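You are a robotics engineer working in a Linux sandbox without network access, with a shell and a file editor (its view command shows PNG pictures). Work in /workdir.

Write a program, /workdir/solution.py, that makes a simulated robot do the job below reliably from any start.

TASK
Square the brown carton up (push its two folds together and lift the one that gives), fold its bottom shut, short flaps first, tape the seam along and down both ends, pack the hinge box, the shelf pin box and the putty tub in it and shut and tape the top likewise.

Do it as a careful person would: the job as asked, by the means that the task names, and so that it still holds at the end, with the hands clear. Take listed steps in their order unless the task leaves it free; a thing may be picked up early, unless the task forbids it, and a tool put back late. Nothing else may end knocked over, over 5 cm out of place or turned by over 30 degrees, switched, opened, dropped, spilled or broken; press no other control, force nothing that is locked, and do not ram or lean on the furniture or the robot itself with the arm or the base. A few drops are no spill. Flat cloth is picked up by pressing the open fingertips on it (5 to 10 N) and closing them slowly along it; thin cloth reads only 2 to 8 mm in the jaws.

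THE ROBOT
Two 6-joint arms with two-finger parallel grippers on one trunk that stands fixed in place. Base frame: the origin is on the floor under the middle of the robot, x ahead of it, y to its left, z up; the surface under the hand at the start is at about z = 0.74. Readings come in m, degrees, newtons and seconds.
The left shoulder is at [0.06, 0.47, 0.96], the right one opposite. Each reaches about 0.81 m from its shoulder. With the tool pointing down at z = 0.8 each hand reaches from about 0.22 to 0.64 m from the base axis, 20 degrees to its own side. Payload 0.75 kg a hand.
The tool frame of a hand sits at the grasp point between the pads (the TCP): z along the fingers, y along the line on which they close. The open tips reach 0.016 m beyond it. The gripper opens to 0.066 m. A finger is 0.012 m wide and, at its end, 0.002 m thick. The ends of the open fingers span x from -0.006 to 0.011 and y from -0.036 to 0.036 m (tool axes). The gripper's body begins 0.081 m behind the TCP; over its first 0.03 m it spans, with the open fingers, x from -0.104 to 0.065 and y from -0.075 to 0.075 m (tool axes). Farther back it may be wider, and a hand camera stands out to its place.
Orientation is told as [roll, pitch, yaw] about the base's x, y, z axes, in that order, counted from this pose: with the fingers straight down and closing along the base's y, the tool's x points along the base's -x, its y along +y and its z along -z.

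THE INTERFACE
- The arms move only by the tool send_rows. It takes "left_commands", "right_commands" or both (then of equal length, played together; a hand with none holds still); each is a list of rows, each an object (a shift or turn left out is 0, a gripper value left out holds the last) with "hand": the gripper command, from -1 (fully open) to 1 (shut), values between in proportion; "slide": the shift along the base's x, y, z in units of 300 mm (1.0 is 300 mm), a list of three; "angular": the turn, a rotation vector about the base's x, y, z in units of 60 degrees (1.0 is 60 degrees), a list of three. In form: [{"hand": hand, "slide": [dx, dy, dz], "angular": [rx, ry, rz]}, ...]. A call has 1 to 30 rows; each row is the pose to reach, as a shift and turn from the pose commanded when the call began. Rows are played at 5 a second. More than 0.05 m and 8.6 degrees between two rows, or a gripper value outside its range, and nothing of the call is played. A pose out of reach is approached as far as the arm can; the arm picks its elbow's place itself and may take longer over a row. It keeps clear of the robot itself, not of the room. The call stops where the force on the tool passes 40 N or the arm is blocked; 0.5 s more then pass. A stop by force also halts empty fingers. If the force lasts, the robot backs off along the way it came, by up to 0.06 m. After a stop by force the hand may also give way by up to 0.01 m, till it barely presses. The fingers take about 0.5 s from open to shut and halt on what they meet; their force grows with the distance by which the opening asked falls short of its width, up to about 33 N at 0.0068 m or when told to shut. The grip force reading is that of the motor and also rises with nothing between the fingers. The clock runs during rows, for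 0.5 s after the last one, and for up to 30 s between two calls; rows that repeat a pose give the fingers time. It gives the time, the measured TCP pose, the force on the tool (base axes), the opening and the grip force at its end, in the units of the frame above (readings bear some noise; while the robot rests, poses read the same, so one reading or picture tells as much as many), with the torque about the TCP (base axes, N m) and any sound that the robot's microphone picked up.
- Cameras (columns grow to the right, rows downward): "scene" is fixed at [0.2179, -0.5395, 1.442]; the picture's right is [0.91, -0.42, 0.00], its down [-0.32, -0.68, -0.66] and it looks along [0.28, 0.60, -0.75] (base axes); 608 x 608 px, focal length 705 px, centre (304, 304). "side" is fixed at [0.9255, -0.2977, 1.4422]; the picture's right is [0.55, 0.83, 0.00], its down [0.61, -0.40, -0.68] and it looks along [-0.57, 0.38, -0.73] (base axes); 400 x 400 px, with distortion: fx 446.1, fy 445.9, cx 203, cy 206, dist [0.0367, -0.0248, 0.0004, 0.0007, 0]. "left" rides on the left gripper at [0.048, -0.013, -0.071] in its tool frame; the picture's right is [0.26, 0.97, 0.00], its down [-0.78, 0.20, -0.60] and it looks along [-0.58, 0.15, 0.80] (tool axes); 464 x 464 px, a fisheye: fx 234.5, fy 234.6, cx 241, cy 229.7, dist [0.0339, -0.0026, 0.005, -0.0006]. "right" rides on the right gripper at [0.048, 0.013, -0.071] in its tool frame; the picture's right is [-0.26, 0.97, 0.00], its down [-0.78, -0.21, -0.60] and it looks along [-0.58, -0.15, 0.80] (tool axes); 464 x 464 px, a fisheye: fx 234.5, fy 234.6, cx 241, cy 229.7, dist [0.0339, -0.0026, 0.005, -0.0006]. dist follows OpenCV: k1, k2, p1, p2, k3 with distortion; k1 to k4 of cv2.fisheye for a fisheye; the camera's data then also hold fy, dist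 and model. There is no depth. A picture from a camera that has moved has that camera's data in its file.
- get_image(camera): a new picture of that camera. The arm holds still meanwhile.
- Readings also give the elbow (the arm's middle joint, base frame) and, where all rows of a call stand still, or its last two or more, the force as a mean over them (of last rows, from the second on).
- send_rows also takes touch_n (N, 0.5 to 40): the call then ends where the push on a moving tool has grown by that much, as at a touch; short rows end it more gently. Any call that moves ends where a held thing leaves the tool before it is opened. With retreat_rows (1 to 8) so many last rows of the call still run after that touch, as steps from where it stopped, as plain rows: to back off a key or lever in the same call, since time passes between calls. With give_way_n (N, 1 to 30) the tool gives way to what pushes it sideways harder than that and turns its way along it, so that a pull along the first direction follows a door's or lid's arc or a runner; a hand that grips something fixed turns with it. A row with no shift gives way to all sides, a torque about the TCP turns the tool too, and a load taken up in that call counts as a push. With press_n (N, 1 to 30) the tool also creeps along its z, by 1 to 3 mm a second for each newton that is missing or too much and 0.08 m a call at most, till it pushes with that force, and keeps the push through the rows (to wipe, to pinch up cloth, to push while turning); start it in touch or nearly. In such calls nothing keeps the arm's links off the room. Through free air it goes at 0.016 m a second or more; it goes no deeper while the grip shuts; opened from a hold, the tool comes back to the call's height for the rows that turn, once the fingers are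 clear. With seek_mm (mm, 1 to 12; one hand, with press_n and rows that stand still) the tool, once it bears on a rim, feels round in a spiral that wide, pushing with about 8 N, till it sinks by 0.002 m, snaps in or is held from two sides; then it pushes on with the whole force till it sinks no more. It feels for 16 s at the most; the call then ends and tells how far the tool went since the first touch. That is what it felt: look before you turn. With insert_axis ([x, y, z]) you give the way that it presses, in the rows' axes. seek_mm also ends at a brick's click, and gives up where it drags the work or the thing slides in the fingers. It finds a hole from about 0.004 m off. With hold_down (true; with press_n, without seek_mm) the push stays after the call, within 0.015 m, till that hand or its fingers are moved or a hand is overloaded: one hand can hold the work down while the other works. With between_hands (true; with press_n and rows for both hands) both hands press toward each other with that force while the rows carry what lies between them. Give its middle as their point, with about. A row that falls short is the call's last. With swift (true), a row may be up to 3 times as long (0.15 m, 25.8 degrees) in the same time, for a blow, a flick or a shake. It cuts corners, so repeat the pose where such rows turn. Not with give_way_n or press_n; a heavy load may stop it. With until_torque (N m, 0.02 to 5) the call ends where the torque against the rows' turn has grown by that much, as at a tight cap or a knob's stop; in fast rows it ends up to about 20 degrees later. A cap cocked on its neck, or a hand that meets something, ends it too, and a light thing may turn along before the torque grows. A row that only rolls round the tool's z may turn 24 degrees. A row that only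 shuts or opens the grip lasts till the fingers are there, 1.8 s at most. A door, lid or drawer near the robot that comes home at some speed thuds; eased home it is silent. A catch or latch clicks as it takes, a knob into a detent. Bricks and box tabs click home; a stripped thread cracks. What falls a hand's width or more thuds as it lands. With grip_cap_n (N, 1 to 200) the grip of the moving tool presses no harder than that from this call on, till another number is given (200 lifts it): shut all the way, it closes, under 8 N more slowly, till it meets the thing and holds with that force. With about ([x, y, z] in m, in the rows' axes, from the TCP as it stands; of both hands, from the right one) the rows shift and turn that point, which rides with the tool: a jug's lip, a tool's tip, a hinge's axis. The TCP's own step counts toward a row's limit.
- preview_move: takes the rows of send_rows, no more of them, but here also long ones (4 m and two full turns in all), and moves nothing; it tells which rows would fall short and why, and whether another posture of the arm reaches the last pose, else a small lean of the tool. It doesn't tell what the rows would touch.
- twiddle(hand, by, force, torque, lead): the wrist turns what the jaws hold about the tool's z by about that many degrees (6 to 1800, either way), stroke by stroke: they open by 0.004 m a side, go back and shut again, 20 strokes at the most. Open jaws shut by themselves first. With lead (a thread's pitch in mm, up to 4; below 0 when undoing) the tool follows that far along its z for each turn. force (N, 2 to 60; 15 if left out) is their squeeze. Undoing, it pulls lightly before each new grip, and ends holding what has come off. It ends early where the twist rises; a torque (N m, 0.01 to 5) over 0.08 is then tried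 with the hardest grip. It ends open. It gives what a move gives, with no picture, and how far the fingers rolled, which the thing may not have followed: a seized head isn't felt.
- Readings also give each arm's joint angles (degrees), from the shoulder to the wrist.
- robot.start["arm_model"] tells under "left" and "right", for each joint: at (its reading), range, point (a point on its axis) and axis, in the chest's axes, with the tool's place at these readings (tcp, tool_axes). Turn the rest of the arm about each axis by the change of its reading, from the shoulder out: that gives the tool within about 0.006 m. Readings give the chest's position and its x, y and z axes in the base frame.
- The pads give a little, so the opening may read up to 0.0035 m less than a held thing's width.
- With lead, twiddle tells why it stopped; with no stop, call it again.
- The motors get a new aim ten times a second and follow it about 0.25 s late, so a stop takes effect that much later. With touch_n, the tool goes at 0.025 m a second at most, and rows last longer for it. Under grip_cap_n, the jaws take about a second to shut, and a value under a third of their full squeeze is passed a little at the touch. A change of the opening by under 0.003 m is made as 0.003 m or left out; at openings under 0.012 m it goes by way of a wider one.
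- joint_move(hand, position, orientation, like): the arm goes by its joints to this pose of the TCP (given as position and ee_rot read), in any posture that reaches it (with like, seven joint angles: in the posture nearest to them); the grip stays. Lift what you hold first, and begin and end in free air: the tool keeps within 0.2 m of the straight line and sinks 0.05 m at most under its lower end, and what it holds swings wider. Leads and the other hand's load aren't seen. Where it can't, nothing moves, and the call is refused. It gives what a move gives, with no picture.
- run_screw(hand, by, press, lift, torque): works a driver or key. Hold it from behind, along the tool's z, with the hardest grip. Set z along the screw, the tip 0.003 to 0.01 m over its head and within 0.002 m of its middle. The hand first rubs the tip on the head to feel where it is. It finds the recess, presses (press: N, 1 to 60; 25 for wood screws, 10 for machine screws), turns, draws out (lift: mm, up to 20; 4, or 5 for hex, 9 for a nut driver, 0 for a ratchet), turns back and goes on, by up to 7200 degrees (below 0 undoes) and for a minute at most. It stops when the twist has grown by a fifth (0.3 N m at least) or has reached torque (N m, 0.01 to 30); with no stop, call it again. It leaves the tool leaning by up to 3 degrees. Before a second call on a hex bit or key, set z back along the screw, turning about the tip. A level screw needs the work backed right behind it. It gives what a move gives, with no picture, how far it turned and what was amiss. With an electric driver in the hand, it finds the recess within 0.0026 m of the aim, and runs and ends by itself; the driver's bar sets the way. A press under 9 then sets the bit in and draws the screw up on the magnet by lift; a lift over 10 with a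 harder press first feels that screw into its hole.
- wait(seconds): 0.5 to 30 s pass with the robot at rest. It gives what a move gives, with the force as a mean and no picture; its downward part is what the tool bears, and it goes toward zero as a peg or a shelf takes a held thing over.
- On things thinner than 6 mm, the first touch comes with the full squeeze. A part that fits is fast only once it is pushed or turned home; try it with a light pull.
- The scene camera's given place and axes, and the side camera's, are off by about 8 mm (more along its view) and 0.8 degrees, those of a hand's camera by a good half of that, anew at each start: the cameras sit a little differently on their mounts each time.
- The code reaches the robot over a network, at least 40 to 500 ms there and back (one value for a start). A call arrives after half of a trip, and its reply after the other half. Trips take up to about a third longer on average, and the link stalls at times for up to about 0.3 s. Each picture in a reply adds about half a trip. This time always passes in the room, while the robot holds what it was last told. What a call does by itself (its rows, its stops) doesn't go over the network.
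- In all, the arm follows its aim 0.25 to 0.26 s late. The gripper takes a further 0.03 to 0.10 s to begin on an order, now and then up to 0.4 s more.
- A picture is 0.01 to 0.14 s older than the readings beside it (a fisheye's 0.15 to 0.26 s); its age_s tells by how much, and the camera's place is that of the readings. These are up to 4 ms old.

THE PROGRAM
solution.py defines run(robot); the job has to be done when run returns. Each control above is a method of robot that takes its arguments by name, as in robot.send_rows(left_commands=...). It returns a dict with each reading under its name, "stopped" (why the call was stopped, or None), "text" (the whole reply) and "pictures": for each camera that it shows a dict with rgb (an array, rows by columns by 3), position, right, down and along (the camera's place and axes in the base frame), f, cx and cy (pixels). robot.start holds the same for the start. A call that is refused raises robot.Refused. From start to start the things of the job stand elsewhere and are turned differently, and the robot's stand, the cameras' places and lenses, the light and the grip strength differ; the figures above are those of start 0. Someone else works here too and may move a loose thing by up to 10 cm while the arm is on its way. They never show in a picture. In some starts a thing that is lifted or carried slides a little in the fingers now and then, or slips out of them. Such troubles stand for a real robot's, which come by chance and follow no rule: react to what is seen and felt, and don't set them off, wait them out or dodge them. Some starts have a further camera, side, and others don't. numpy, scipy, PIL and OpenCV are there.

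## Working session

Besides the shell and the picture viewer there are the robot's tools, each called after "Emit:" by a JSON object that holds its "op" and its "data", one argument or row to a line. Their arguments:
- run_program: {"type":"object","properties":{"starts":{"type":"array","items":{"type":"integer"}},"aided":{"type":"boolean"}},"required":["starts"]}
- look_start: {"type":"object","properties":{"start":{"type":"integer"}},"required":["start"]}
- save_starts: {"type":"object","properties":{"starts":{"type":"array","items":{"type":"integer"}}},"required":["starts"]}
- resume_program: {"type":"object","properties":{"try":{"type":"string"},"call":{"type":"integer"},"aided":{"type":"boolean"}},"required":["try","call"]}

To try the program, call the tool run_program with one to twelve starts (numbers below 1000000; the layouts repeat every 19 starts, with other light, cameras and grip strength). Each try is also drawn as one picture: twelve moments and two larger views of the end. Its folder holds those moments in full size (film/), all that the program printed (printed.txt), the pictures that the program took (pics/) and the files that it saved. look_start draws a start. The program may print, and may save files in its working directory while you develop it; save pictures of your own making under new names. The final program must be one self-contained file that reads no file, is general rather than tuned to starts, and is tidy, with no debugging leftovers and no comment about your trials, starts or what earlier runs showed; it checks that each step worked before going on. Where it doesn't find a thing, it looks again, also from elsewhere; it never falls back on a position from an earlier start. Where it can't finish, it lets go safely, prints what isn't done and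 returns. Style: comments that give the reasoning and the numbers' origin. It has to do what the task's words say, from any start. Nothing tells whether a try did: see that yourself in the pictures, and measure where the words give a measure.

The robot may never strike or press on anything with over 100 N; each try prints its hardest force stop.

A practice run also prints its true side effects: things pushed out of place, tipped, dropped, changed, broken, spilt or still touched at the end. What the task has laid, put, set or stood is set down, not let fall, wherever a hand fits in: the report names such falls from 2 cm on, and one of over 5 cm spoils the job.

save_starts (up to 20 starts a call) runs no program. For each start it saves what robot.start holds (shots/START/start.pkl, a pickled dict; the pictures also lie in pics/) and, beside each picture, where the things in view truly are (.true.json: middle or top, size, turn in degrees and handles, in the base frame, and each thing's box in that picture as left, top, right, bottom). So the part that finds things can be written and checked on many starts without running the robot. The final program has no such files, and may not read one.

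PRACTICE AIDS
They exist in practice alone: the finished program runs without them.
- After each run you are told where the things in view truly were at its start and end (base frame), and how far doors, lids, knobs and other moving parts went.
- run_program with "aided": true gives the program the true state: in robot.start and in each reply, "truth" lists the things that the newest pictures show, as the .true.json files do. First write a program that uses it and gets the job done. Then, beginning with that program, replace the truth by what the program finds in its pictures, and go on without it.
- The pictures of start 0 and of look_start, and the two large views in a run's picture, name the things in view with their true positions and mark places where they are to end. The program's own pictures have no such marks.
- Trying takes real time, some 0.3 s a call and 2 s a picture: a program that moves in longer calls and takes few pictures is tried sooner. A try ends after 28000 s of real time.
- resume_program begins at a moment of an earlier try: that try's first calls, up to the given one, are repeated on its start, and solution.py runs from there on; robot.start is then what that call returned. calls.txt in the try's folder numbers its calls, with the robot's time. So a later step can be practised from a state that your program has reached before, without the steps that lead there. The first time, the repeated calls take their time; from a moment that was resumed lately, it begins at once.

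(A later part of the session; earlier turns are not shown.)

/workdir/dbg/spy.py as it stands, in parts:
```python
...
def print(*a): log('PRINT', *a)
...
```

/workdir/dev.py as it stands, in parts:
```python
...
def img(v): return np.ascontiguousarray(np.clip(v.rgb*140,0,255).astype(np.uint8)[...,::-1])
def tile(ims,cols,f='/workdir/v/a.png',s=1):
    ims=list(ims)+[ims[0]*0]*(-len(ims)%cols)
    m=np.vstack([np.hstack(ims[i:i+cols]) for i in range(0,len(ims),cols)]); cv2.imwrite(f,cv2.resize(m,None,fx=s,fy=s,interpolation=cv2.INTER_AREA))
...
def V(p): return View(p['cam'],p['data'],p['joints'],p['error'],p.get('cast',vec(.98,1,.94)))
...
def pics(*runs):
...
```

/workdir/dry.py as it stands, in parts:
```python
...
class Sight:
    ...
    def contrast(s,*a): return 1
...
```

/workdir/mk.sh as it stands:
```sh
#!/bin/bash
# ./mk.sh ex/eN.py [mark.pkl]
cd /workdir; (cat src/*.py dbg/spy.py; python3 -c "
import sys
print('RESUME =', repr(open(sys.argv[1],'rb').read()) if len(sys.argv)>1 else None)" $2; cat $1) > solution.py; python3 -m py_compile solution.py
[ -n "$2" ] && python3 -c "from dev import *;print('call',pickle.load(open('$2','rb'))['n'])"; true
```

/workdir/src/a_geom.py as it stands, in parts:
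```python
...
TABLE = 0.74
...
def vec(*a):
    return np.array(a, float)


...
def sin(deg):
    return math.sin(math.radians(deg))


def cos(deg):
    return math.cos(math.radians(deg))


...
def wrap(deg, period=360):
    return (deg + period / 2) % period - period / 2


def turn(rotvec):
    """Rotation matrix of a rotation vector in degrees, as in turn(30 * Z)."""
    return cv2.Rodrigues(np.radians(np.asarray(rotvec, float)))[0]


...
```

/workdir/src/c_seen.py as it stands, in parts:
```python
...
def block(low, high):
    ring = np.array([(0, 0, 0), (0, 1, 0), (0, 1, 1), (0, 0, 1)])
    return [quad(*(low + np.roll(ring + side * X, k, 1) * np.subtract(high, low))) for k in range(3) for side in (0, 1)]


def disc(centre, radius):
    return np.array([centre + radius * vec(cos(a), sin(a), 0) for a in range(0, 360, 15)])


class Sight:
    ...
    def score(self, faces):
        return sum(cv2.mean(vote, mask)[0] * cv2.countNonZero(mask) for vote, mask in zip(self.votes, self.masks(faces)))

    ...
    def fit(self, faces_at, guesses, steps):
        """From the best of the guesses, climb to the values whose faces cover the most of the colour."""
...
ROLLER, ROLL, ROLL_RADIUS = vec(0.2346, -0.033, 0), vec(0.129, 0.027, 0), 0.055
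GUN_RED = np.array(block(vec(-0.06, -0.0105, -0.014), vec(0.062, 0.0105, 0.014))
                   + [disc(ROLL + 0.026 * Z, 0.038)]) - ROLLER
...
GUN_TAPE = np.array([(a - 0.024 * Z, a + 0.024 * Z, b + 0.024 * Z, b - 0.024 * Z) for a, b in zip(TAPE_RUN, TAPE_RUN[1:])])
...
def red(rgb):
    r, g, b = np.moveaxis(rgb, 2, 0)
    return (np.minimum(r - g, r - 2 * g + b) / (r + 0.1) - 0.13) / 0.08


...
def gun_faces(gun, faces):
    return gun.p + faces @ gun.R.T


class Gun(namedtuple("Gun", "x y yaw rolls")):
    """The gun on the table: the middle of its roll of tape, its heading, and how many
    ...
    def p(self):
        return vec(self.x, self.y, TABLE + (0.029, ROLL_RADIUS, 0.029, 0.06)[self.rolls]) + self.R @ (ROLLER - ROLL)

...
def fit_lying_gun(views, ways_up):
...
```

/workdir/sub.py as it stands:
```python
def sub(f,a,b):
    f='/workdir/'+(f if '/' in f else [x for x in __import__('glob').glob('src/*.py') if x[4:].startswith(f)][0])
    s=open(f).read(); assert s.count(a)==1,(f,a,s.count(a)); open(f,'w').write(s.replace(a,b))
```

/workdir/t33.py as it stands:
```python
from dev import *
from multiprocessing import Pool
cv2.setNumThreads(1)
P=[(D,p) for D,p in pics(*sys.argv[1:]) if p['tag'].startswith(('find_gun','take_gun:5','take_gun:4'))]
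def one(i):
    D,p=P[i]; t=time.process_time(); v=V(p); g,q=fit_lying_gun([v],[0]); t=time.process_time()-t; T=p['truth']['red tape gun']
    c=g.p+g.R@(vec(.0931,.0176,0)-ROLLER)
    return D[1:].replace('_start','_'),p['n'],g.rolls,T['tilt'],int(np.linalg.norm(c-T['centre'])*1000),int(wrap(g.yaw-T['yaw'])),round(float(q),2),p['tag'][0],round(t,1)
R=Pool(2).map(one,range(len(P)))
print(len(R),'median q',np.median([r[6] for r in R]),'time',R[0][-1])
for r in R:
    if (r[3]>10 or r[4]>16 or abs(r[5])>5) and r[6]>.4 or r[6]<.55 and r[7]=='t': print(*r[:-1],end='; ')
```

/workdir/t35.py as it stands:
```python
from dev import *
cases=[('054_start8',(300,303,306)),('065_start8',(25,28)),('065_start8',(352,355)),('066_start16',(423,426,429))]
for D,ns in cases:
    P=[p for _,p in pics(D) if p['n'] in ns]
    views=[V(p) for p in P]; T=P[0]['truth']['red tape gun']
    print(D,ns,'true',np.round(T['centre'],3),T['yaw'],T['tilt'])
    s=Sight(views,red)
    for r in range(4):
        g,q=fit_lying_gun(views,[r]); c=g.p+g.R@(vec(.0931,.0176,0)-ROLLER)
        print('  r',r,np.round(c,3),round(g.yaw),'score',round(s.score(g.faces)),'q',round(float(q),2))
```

```bash
cd /workdir && cat > t36.py <<'E'
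from dev import *
ims=[];vs=[]
for D,ns in [('054_start8',(300,303,306)),('065_start8',(352,))]:
    P=[p for _,p in pics(D) if p['n'] in ns]
    views=[V(p) for p in P]; s=Sight(views,red)
    ims+=[img(v)[0:300,60:420] for v in views]; vs+=[cv2.cvtColor(np.uint8(127+127*w),cv2.COLOR_GRAY2BGR)[0:300,60:420] for w in s.votes]
tile(ims+vs,4)
E
python3 t36.py
```

```text
(no output)
```

View /workdir/v/a.png

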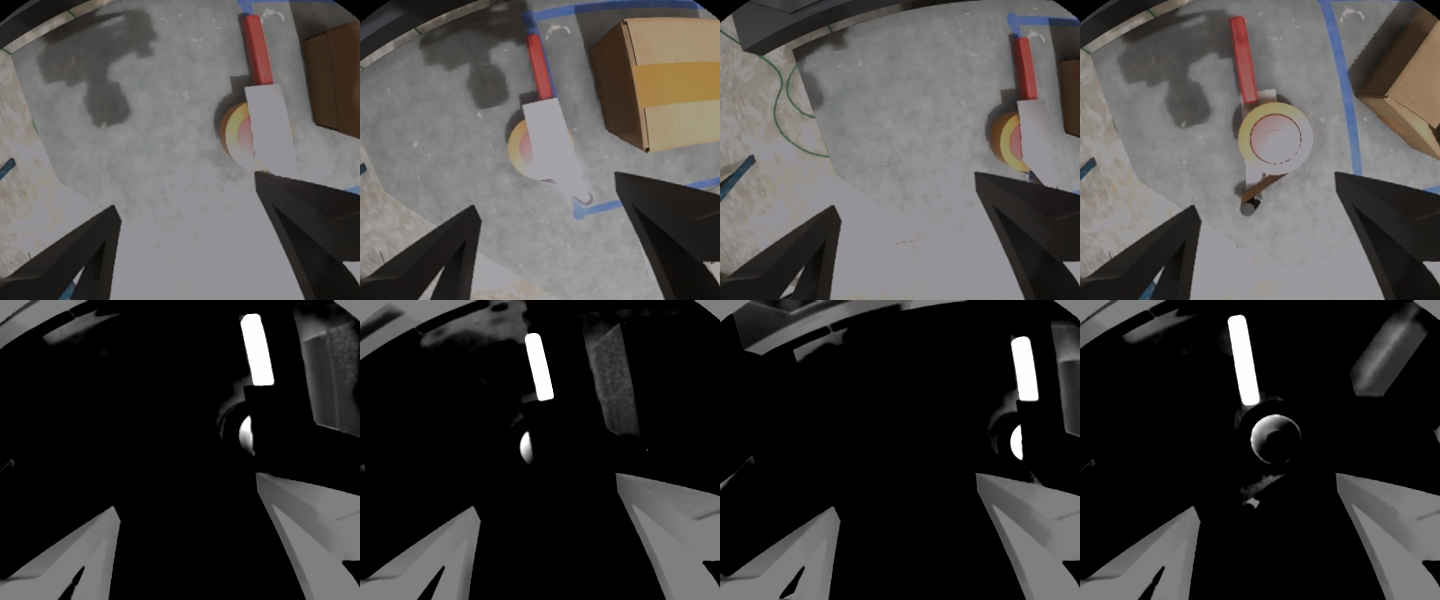

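```bash
cd /workdir && cat > e.py <<'E'
from sub import sub
sub('c_s','''GUN_RED = np.array(block(vec(-0.06, -0.0105, -0.014), vec(0.062, 0.0105, 0.014))
                   + [disc(ROLL + 0.026 * Z, 0.038)]) - ROLLER
''','''HANDLE = block(vec(-0.06, -0.0105, -0.014), vec(0.062, 0.0105, 0.014))
HUB = disc(ROLL + 0.026 * Z, 0.038)
HUB_FROM_BEHIND = np.maximum(HUB * (1, 1, -1), (0, 0.04, -1))      # the frame hides the rest
''')
sub('c_s','''    return (np.minimum(r - g, r - 2 * g + b) / (r + 0.1) - 0.13) / 0.08
''','''    return ((np.minimum(r - g, r - 2 * g + b) / (r + 0.1) - 0.13) / 0.08).clip(-0.3)
''')
sub('c_s','''turn(-(0, 22, 0, 7)[self.rolls] * Y)''','''turn(-22 * (self.rolls == 1) * Y)''')
sub('c_s','''TABLE + (0.029, ROLL_RADIUS, 0.029, 0.06)[self.rolls])''','''TABLE + (ROLL_RADIUS if self.rolls == 1 else 0.029))''')
sub('c_s','''        return gun_faces(self, GUN_RED * (1, 1, np.sign((view.p - self.p) @ self.R[:, 2])))
''','''        hub = HUB if (view.p - self.p) @ self.R[:, 2] > 0 else HUB_FROM_BEHIND
        return gun_faces(self, np.array([*HANDLE, hub]) - ROLLER)
''')
sub('c_s','if rolls % 2 else','if rolls == 1 else')
sub('d_','range(4))','range(3))')
sub('f_',', (32, 0.05, 72), (10, 0.02, 50))[gun.rolls]',', (32, 0.05, 72))[gun.rolls]')
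E
python3 e.py; sed -i 's/range(4)/range(3)/' t35.py; python3 t35.py; python3 t33.py 065 066
```

```text
054_start8 (300, 303, 306) true [ 0.42 -0.19  0.77] -3.0 176
  r 0 [ 0.27 -0.18  0.77] -10 score 1531 q 0.15
  r 1 [ 0.41 -0.18  0.79] -8 score 3585 q 0.53
  r 2 [ 0.37 -0.21  0.77] 186 score 1065 q 0.08
065_start8 (25, 28) true [ 0.39 -0.3   0.77] -6.0 0
  r 0 [ 0.39 -0.3   0.77] -6 score 4172 q 0.55
  r 1 [ 0.4  -0.3   0.79] 2 score 2781 q 0.28
  r 2 [ 0.39 -0.29  0.77] 15 score 1761 q 0.18
065_start8 (352, 355) true [ 0.4  -0.3   0.77] -6.0 0
  r 0 [ 0.4  -0.3   0.77] -6 score 3613 q 0.56
  r 1 [ 0.4  -0.31  0.79] -2 score 2886 q 0.31
  r 2 [ 0.4  -0.29  0.77] 16 score 1541 q 0.18
066_start16 (423, 426, 429) true [ 0.57 -0.29  0.79] 119.0 90
  r 0 [ 0.58 -0.32  0.77] -70 score 2510 q 0.22
  r 1 [ 0.57 -0.28  0.79] 119 score 3801 q 0.55
  r 2 [ 0.59 -0.33  0.77] -37 score 1323 q 0.2
72 median q 0.59 time 0.1
65_13 137 0 0 12 0 0.52 t; 65_13 211 0 0 12 0 0.51 t; 65_13 437 0 0 12 0 0.5 t; 66_15 136 0 0 1 0 0.54 t; 66_15 357 0 0 1 0 0.51 t; 66_16 404 0 0 2 0 0.54 t; 66_17 136 0 0 2 0 0.52 t; 66_17 357 0 0 1 0 0.5 t; 
```

```bash
cd /workdir && cat > e.py <<'E'
from sub import sub
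sub('c_s','''    return ((np.minimum(r - g, r - 2 * g + b) / (r + 0.1) - 0.13) / 0.08).clip(-0.3)
''','''    return (np.minimum(r - g, r - 2 * g + b) / (r + 0.1) - 0.13) / 0.08
''')
sub('c_s','''    for rolls in ways_up:
        # A red spot is the hub or, if the gun is on edge, the handle 0.12 m behind or before it.
        for behind, yaws in ((0.12, 180), (-0.12, 180)) if rolls == 1 else ((0, 360),):
            guesses = [(x + behind * cos(yaw), y + behind * sin(yaw), yaw - 180 * (behind <= 0))
                       for x, y, _ in spots for yaw in range(20, 20 + yaws, 8)]
            fits.append(Gun(*sight.fit(lambda x: Gun(*x, rolls).faces, guesses, (0.01, 0.01, 5)), rolls))
''','''    for rolls, yaws in product(ways_up, (range(-90, 90, 8), range(90, 270, 8))):
        # A red spot is either the hub or the middle of the handle.
        guesses = [(*(spot + to_roll)[:2], yaw) for yaw in yaws for to_roll in (0, Gun(0, 0, yaw, rolls).R @ ROLL)
                   for spot in spots]
        x, y, yaw = sight.fit(lambda place: Gun(*place, rolls).faces, guesses, (0.01, 0.01, 5))
        fits.append(Gun(x, y, wrap(yaw - 20) + 20, rolls))      # the hand's roll has its middle at 20 degrees
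''')
E
python3 e.py; python3 t35.py; python3 t33.py 065 066 064 063
```

```text
054_start8 (300, 303, 306) true [ 0.42 -0.19  0.77] -3.0 176
  r 0 [ 0.22 -0.18  0.77] 177 score 2414 q 0.57
  r 1 [ 0.41 -0.18  0.79] -7 score 3182 q 0.55
  r 2 [ 0.41 -0.19  0.77] 0 score 3142 q 0.58
065_start8 (25, 28) true [ 0.39 -0.3   0.77] -6.0 0
  r 0 [ 0.39 -0.3   0.77] -6 score 3414 q 0.67
  r 1 [ 0.39 -0.31  0.79] -3 score 2696 q 0.45
  r 2 [ 0.21 -0.28  0.77] 174 score 2515 q 0.6
065_start8 (352, 355) true [ 0.4  -0.3   0.77] -6.0 0
  r 0 [ 0.4  -0.3   0.77] -6 score 2552 q 0.63
  r 1 [ 0.41 -0.31  0.79] 1 score 2557 q 0.43
  r 2 [ 0.22 -0.28  0.77] 174 score 2448 q 0.62
066_start16 (423, 426, 429) true [ 0.57 -0.29  0.79] 119.0 90
  r 0 [ 0.57 -0.29  0.77] 111 score 1516 q 0.38
  r 1 [ 0.57 -0.29  0.79] 119 score 3646 q 0.75
  r 2 [ 0.63 -0.46  0.77] -75 score 2002 q 0.44
102 median q 0.77 time 0.2
65_8 25 0 0 183 178 0.61 f; 65_8 136 0 0 182 178 0.57 f; 65_8 352 0 0 184 178 0.6 f; 64_8 25 0 0 178 178 0.6 f; 64_8 140 0 0 179 179 0.56 f; 
```

```bash
cd /workdir && cat > e.py <<'E'
from sub import sub
sub('c_s','''    sight, fits = Sight(views, red), []
    spots = sight.spots(TABLE + 0.055, 0.07)
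''','''    sight, fits = Sight(views, lambda rgb: red(rgb).clip(-0.3)), []      # glare may bleach most of the hub
    spots, tape_sight = sight.spots(TABLE + 0.055, 0.07), Sight(views, amber)
''')
sub('c_s','''    gun = max(fits, key=lambda fit: sight.score(fit.faces))
    return gun, sight.contrast(gun.faces)
''','''    # Only a gun on edge shows the tape's face from above.
    gun = max(fits, key=lambda fit: sight.score(fit.faces) + (fit.rolls == 1) * tape_sight.score(gun_faces(fit, GUN_TAPE)))
    return gun, Sight(views, red).contrast(gun.faces)
''')
E
python3 e.py; cat > t35.py <<'E'
from dev import *
cases=[('054_start8',(300,303,306)),('065_start8',(25,28)),('065_start8',(352,355)),('066_start16',(423,426,429))]
for D,ns in cases:
    P=[p for _,p in pics(D) if p['n'] in ns]
    views=[V(p) for p in P]; T=P[0]['truth']['red tape gun']
    print(D,ns,'true',np.round(T['centre'],3),T['yaw'],T['tilt'],'->',fit_lying_gun(views,range(3)))
    s=Sight(views,lambda rgb: red(rgb).clip(-0.3)); a=Sight(views,amber)
    for r in range(3):
        g,q=fit_lying_gun(views,[r]); c=g.p+g.R@(vec(.0931,.0176,0)-ROLLER)
        print('  r',r,np.round(c,3),round(g.yaw),'score',round(s.score(g.faces)),round(a.score(gun_faces(g,GUN_TAPE))),'q',round(float(q),2))
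E
python3 t35.py; python3 t33.py 065 066 064 063
```

```text
054_start8 (300, 303, 306) true [ 0.42 -0.19  0.77] -3.0 176 -> (Gun(x=np.float64(0.4517390279144834), y=np.float64(-0.20051480418070178), yaw=np.float64(-0.8712518817104637), rolls=2), np.float32(0.5963824))
  r 0 [ 0.22 -0.19  0.77] 178 score 3162 -1583 q 0.59
  r 1 [ 0.23 -0.18  0.79] 186 score 3223 -2066 q 0.43
  r 2 [ 0.42 -0.19  0.77] -1 score 3739 -3936 q 0.6
065_start8 (25, 28) true [ 0.39 -0.3   0.77] -6.0 0 -> (Gun(x=np.float64(0.42910546493350954), y=np.float64(-0.2927768015226933), yaw=np.float64(-6.620285273545733), rolls=0), np.float32(0.6570947))
  r 0 [ 0.39 -0.3   0.77] -7 score 4174 -2252 q 0.66
  r 1 [ 0.21 -0.29  0.79] 170 score 2742 -1037 q 0.58
  r 2 [ 0.21 -0.28  0.77] 174 score 2604 -1043 q 0.57
065_start8 (352, 355) true [ 0.4  -0.3   0.77] -6.0 0 -> (Gun(x=np.float64(0.4387993623890746), y=np.float64(-0.29734083946123824), yaw=np.float64(-6.325052691568544), rolls=0), np.float32(0.62672836))
  r 0 [ 0.4  -0.3   0.77] -6 score 3618 -2309 q 0.63
  r 1 [ 0.22 -0.3   0.79] 171 score 2711 -1589 q 0.6
  r 2 [ 0.23 -0.28  0.77] 173 score 2571 -1329 q 0.61
066_start16 (423, 426, 429) true [ 0.57 -0.29  0.79] 119.0 90 -> (Gun(x=np.float64(0.5533298462520402), y=np.float64(-0.2524674409326897), yaw=np.float64(119.296390002198), rolls=1), np.float32(0.7356882))
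  r 0 [ 0.57 -0.29  0.77] 111 score 2961 -1691 q 0.38
  r 1 [ 0.57 -0.28  0.79] 119 score 3794 1254 q 0.74
  r 2 [ 0.62 -0.27  0.77] 99 score 2491 -2281 q 0.4
102 median q 0.76 time 0.2
65_8 352 0 0 185 178 0.67 f; 64_8 140 0 0 178 178 0.61 f; 
```

```bash
cd /workdir && cat > e.py <<'E'
from sub import sub
sub('c_s','''def fit_lying_gun(views, ways_up):
''','''def fit_lying_gun(views, rests):
    """The best fit, and how good it is, among these rests: (rolls, heading to within 90 degrees)."""
''')
sub('c_s','''    for rolls, yaws in product(ways_up, (range(-90, 90, 8), range(90, 270, 8))):
        # A red spot is either the hub or the middle of the handle.
        guesses = [(*(spot + to_roll)[:2], yaw) for yaw in yaws for to_roll in (0, Gun(0, 0, yaw, rolls).R @ ROLL)
                   for spot in spots]
''','''    for rolls, heading in rests:
        # A red spot is either the hub or the middle of the handle.
        guesses = [(*(spot + to_roll)[:2], yaw) for yaw in heading + np.arange(-88, 90, 8)
                   for to_roll in (0, Gun(0, 0, yaw, rolls).R @ ROLL) for spot in spots]
''')
sub('d_','fit_lying_gun(views[-1:], [0])','fit_lying_gun(views[-1:], [(0, 0)])')
sub('d_','fit_lying_gun(views, range(3))','fit_lying_gun(views, product(range(3), (0, 180)))')
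sub('f_','[gun.rolls])\n    if contrast','[(gun.rolls, gun.yaw)])\n    if contrast')
E
python3 e.py; sed -i 's/fit_lying_gun(views,range(3))/fit_lying_gun(views,product(range(3),(0,180)))/; s/fit_lying_gun(views,\[r\])/fit_lying_gun(views,[(r,0),(r,180)])/' t35.py; sed -i 's/fit_lying_gun(\[v\],\[0\])/fit_lying_gun([v],[(0,0)])/' t33.py; python3 t35.py | grep true | cut -c1-200; python3 t33.py 065 066 064 063; echo; cat dsum.py; ./mk.sh ex/none.py; python3 dry.py | tail -30
```

```text
054_start8 (300, 303, 306) true [ 0.42 -0.19  0.77] -3.0 176 -> (Gun(x=np.float64(0.4518062078163765), y=np.float64(-0.20045267327247324), yaw=np.float64(-0.913665570748492), rolls=2), np.float32(0.59
065_start8 (25, 28) true [ 0.39 -0.3   0.77] -6.0 0 -> (Gun(x=np.float64(0.4295100546791649), y=np.float64(-0.29243905749885657), yaw=np.float64(-6.448276272671848), rolls=0), np.float32(0.6573772))
065_start8 (352, 355) true [ 0.4  -0.3   0.77] -6.0 0 -> (Gun(x=np.float64(0.43853475446890083), y=np.float64(-0.29707976121228474), yaw=np.float64(-6.117349873147816), rolls=0), np.float32(0.6287508)
066_start16 (423, 426, 429) true [ 0.57 -0.29  0.79] 119.0 90 -> (Gun(x=np.float64(0.554052919539543), y=np.float64(-0.25327172128810327), yaw=np.float64(118.7404788596316), rolls=1), np.float32(0.746
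102 median q 0.76 time 0.1

"""python3 dsum.py REGEX 'args1' 'args2' ... : worst dry-run figures among calls matching REGEX"""
import sys,re,subprocess
from concurrent.futures import ThreadPoolExecutor
def one(a):
    w={}
    o=subprocess.run('python3 dry.py '+a,shell=True,capture_output=True,text=True)
    for l in o.stdout.splitlines():
        m=re.match(r'<(\d+)> (\S+) (.*)',l)
        if m and re.search(sys.argv[1],m[2]):
            for it in m[3].split(', '):
                k,v=it.rsplit(' ',1)
                if k in('Rgun/carton','Rgun/table') or ('lim' in k and float(v)>=5): continue
                if float(v)<w.get(k,(9e9,))[0]: w[k]=(float(v),m[2].split('<')[0],m[1])
    return a+' | '+', '.join(f'{k} {v:.0f}@{s[:9]}{s[s.index(":"):]}' for k,(v,s,n) in w.items())+o.stderr[-300:]+' '.join(l[:200] for l in o.stdout.splitlines() if re.search('EXC|Gave|Backing',l))[:300]
for r in ThreadPoolExecutor(4).map(one,sys.argv[2:]): print(r)
<180> crease_short_flaps:3<fold_shut:14 Lcam/carton 0, Rcam/carton 0, Lrail/carton 5, Rrail/carton 5
<194> crease_long_flaps:3<fold_shut:14 hands:rail 18, hands:finger 18
<195> crease_long_flaps:5<fold_shut:14 hands:rail 18, hands:finger 18
<197> crease_long_flaps:8<fold_shut:14 hands:rail 18
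Done: fold the top shut
<206> take_gun:3<fetch_gun:12 R lim5 6
<207> take_gun:8<fetch_gun:12 R lim5 6
<208> take_gun:10<fetch_gun:12 R lim5 7
<209> take_gun:12<fetch_gun:12 R lim5 8
<210> grip:1<take_gun:14 R lim5 8
<211> seal:9<job:17 R lim5 8, R lim6 8, Rgun/table 2
<212> seal:9<job:17 Rgun/table 6
<217> wring:4<tape_up_first_end:3 Rgun/carton 1
<218> wring:6<tape_up_first_end:3 Rgun/carton 1
<219> wring:6<tape_up_first_end:3 Rgun/carton 2
<220> wring:6<tape_up_first_end:3 Rgun/carton 9
<221> wring:6<tape_up_first_end:3 Rgun/carton 5
<222> wring:6<tape_up_first_end:3 Rgun/carton 1
<234> wring:4<tape_down_last_end:4 Rgun/carton 1
<235> wring:6<tape_down_last_end:4 Rgun/carton 1
<243> lift_off:6<seal:12 Rgun/carton 1
<246> lay_gun_down:11<seal:13 Rgun/table 6
<247> lay_gun_down:11<seal:13 R lim6 6, R lim5 7, Rgun/table -3
<248> lay_gun_down:11<seal:13 R lim5 7, Rgun/table -3
<249> grip:1<leave_gun:3 R lim5 7
<250> leave_gun:6<seal:15 R lim5 4
<253> inspect_tape:2<seal:17 Rbracket/placard 10
Done: tape the top
<255> withdraw:6<run:10 R elbow 34, Rbracket/placard 11
time 705 calls 255
```

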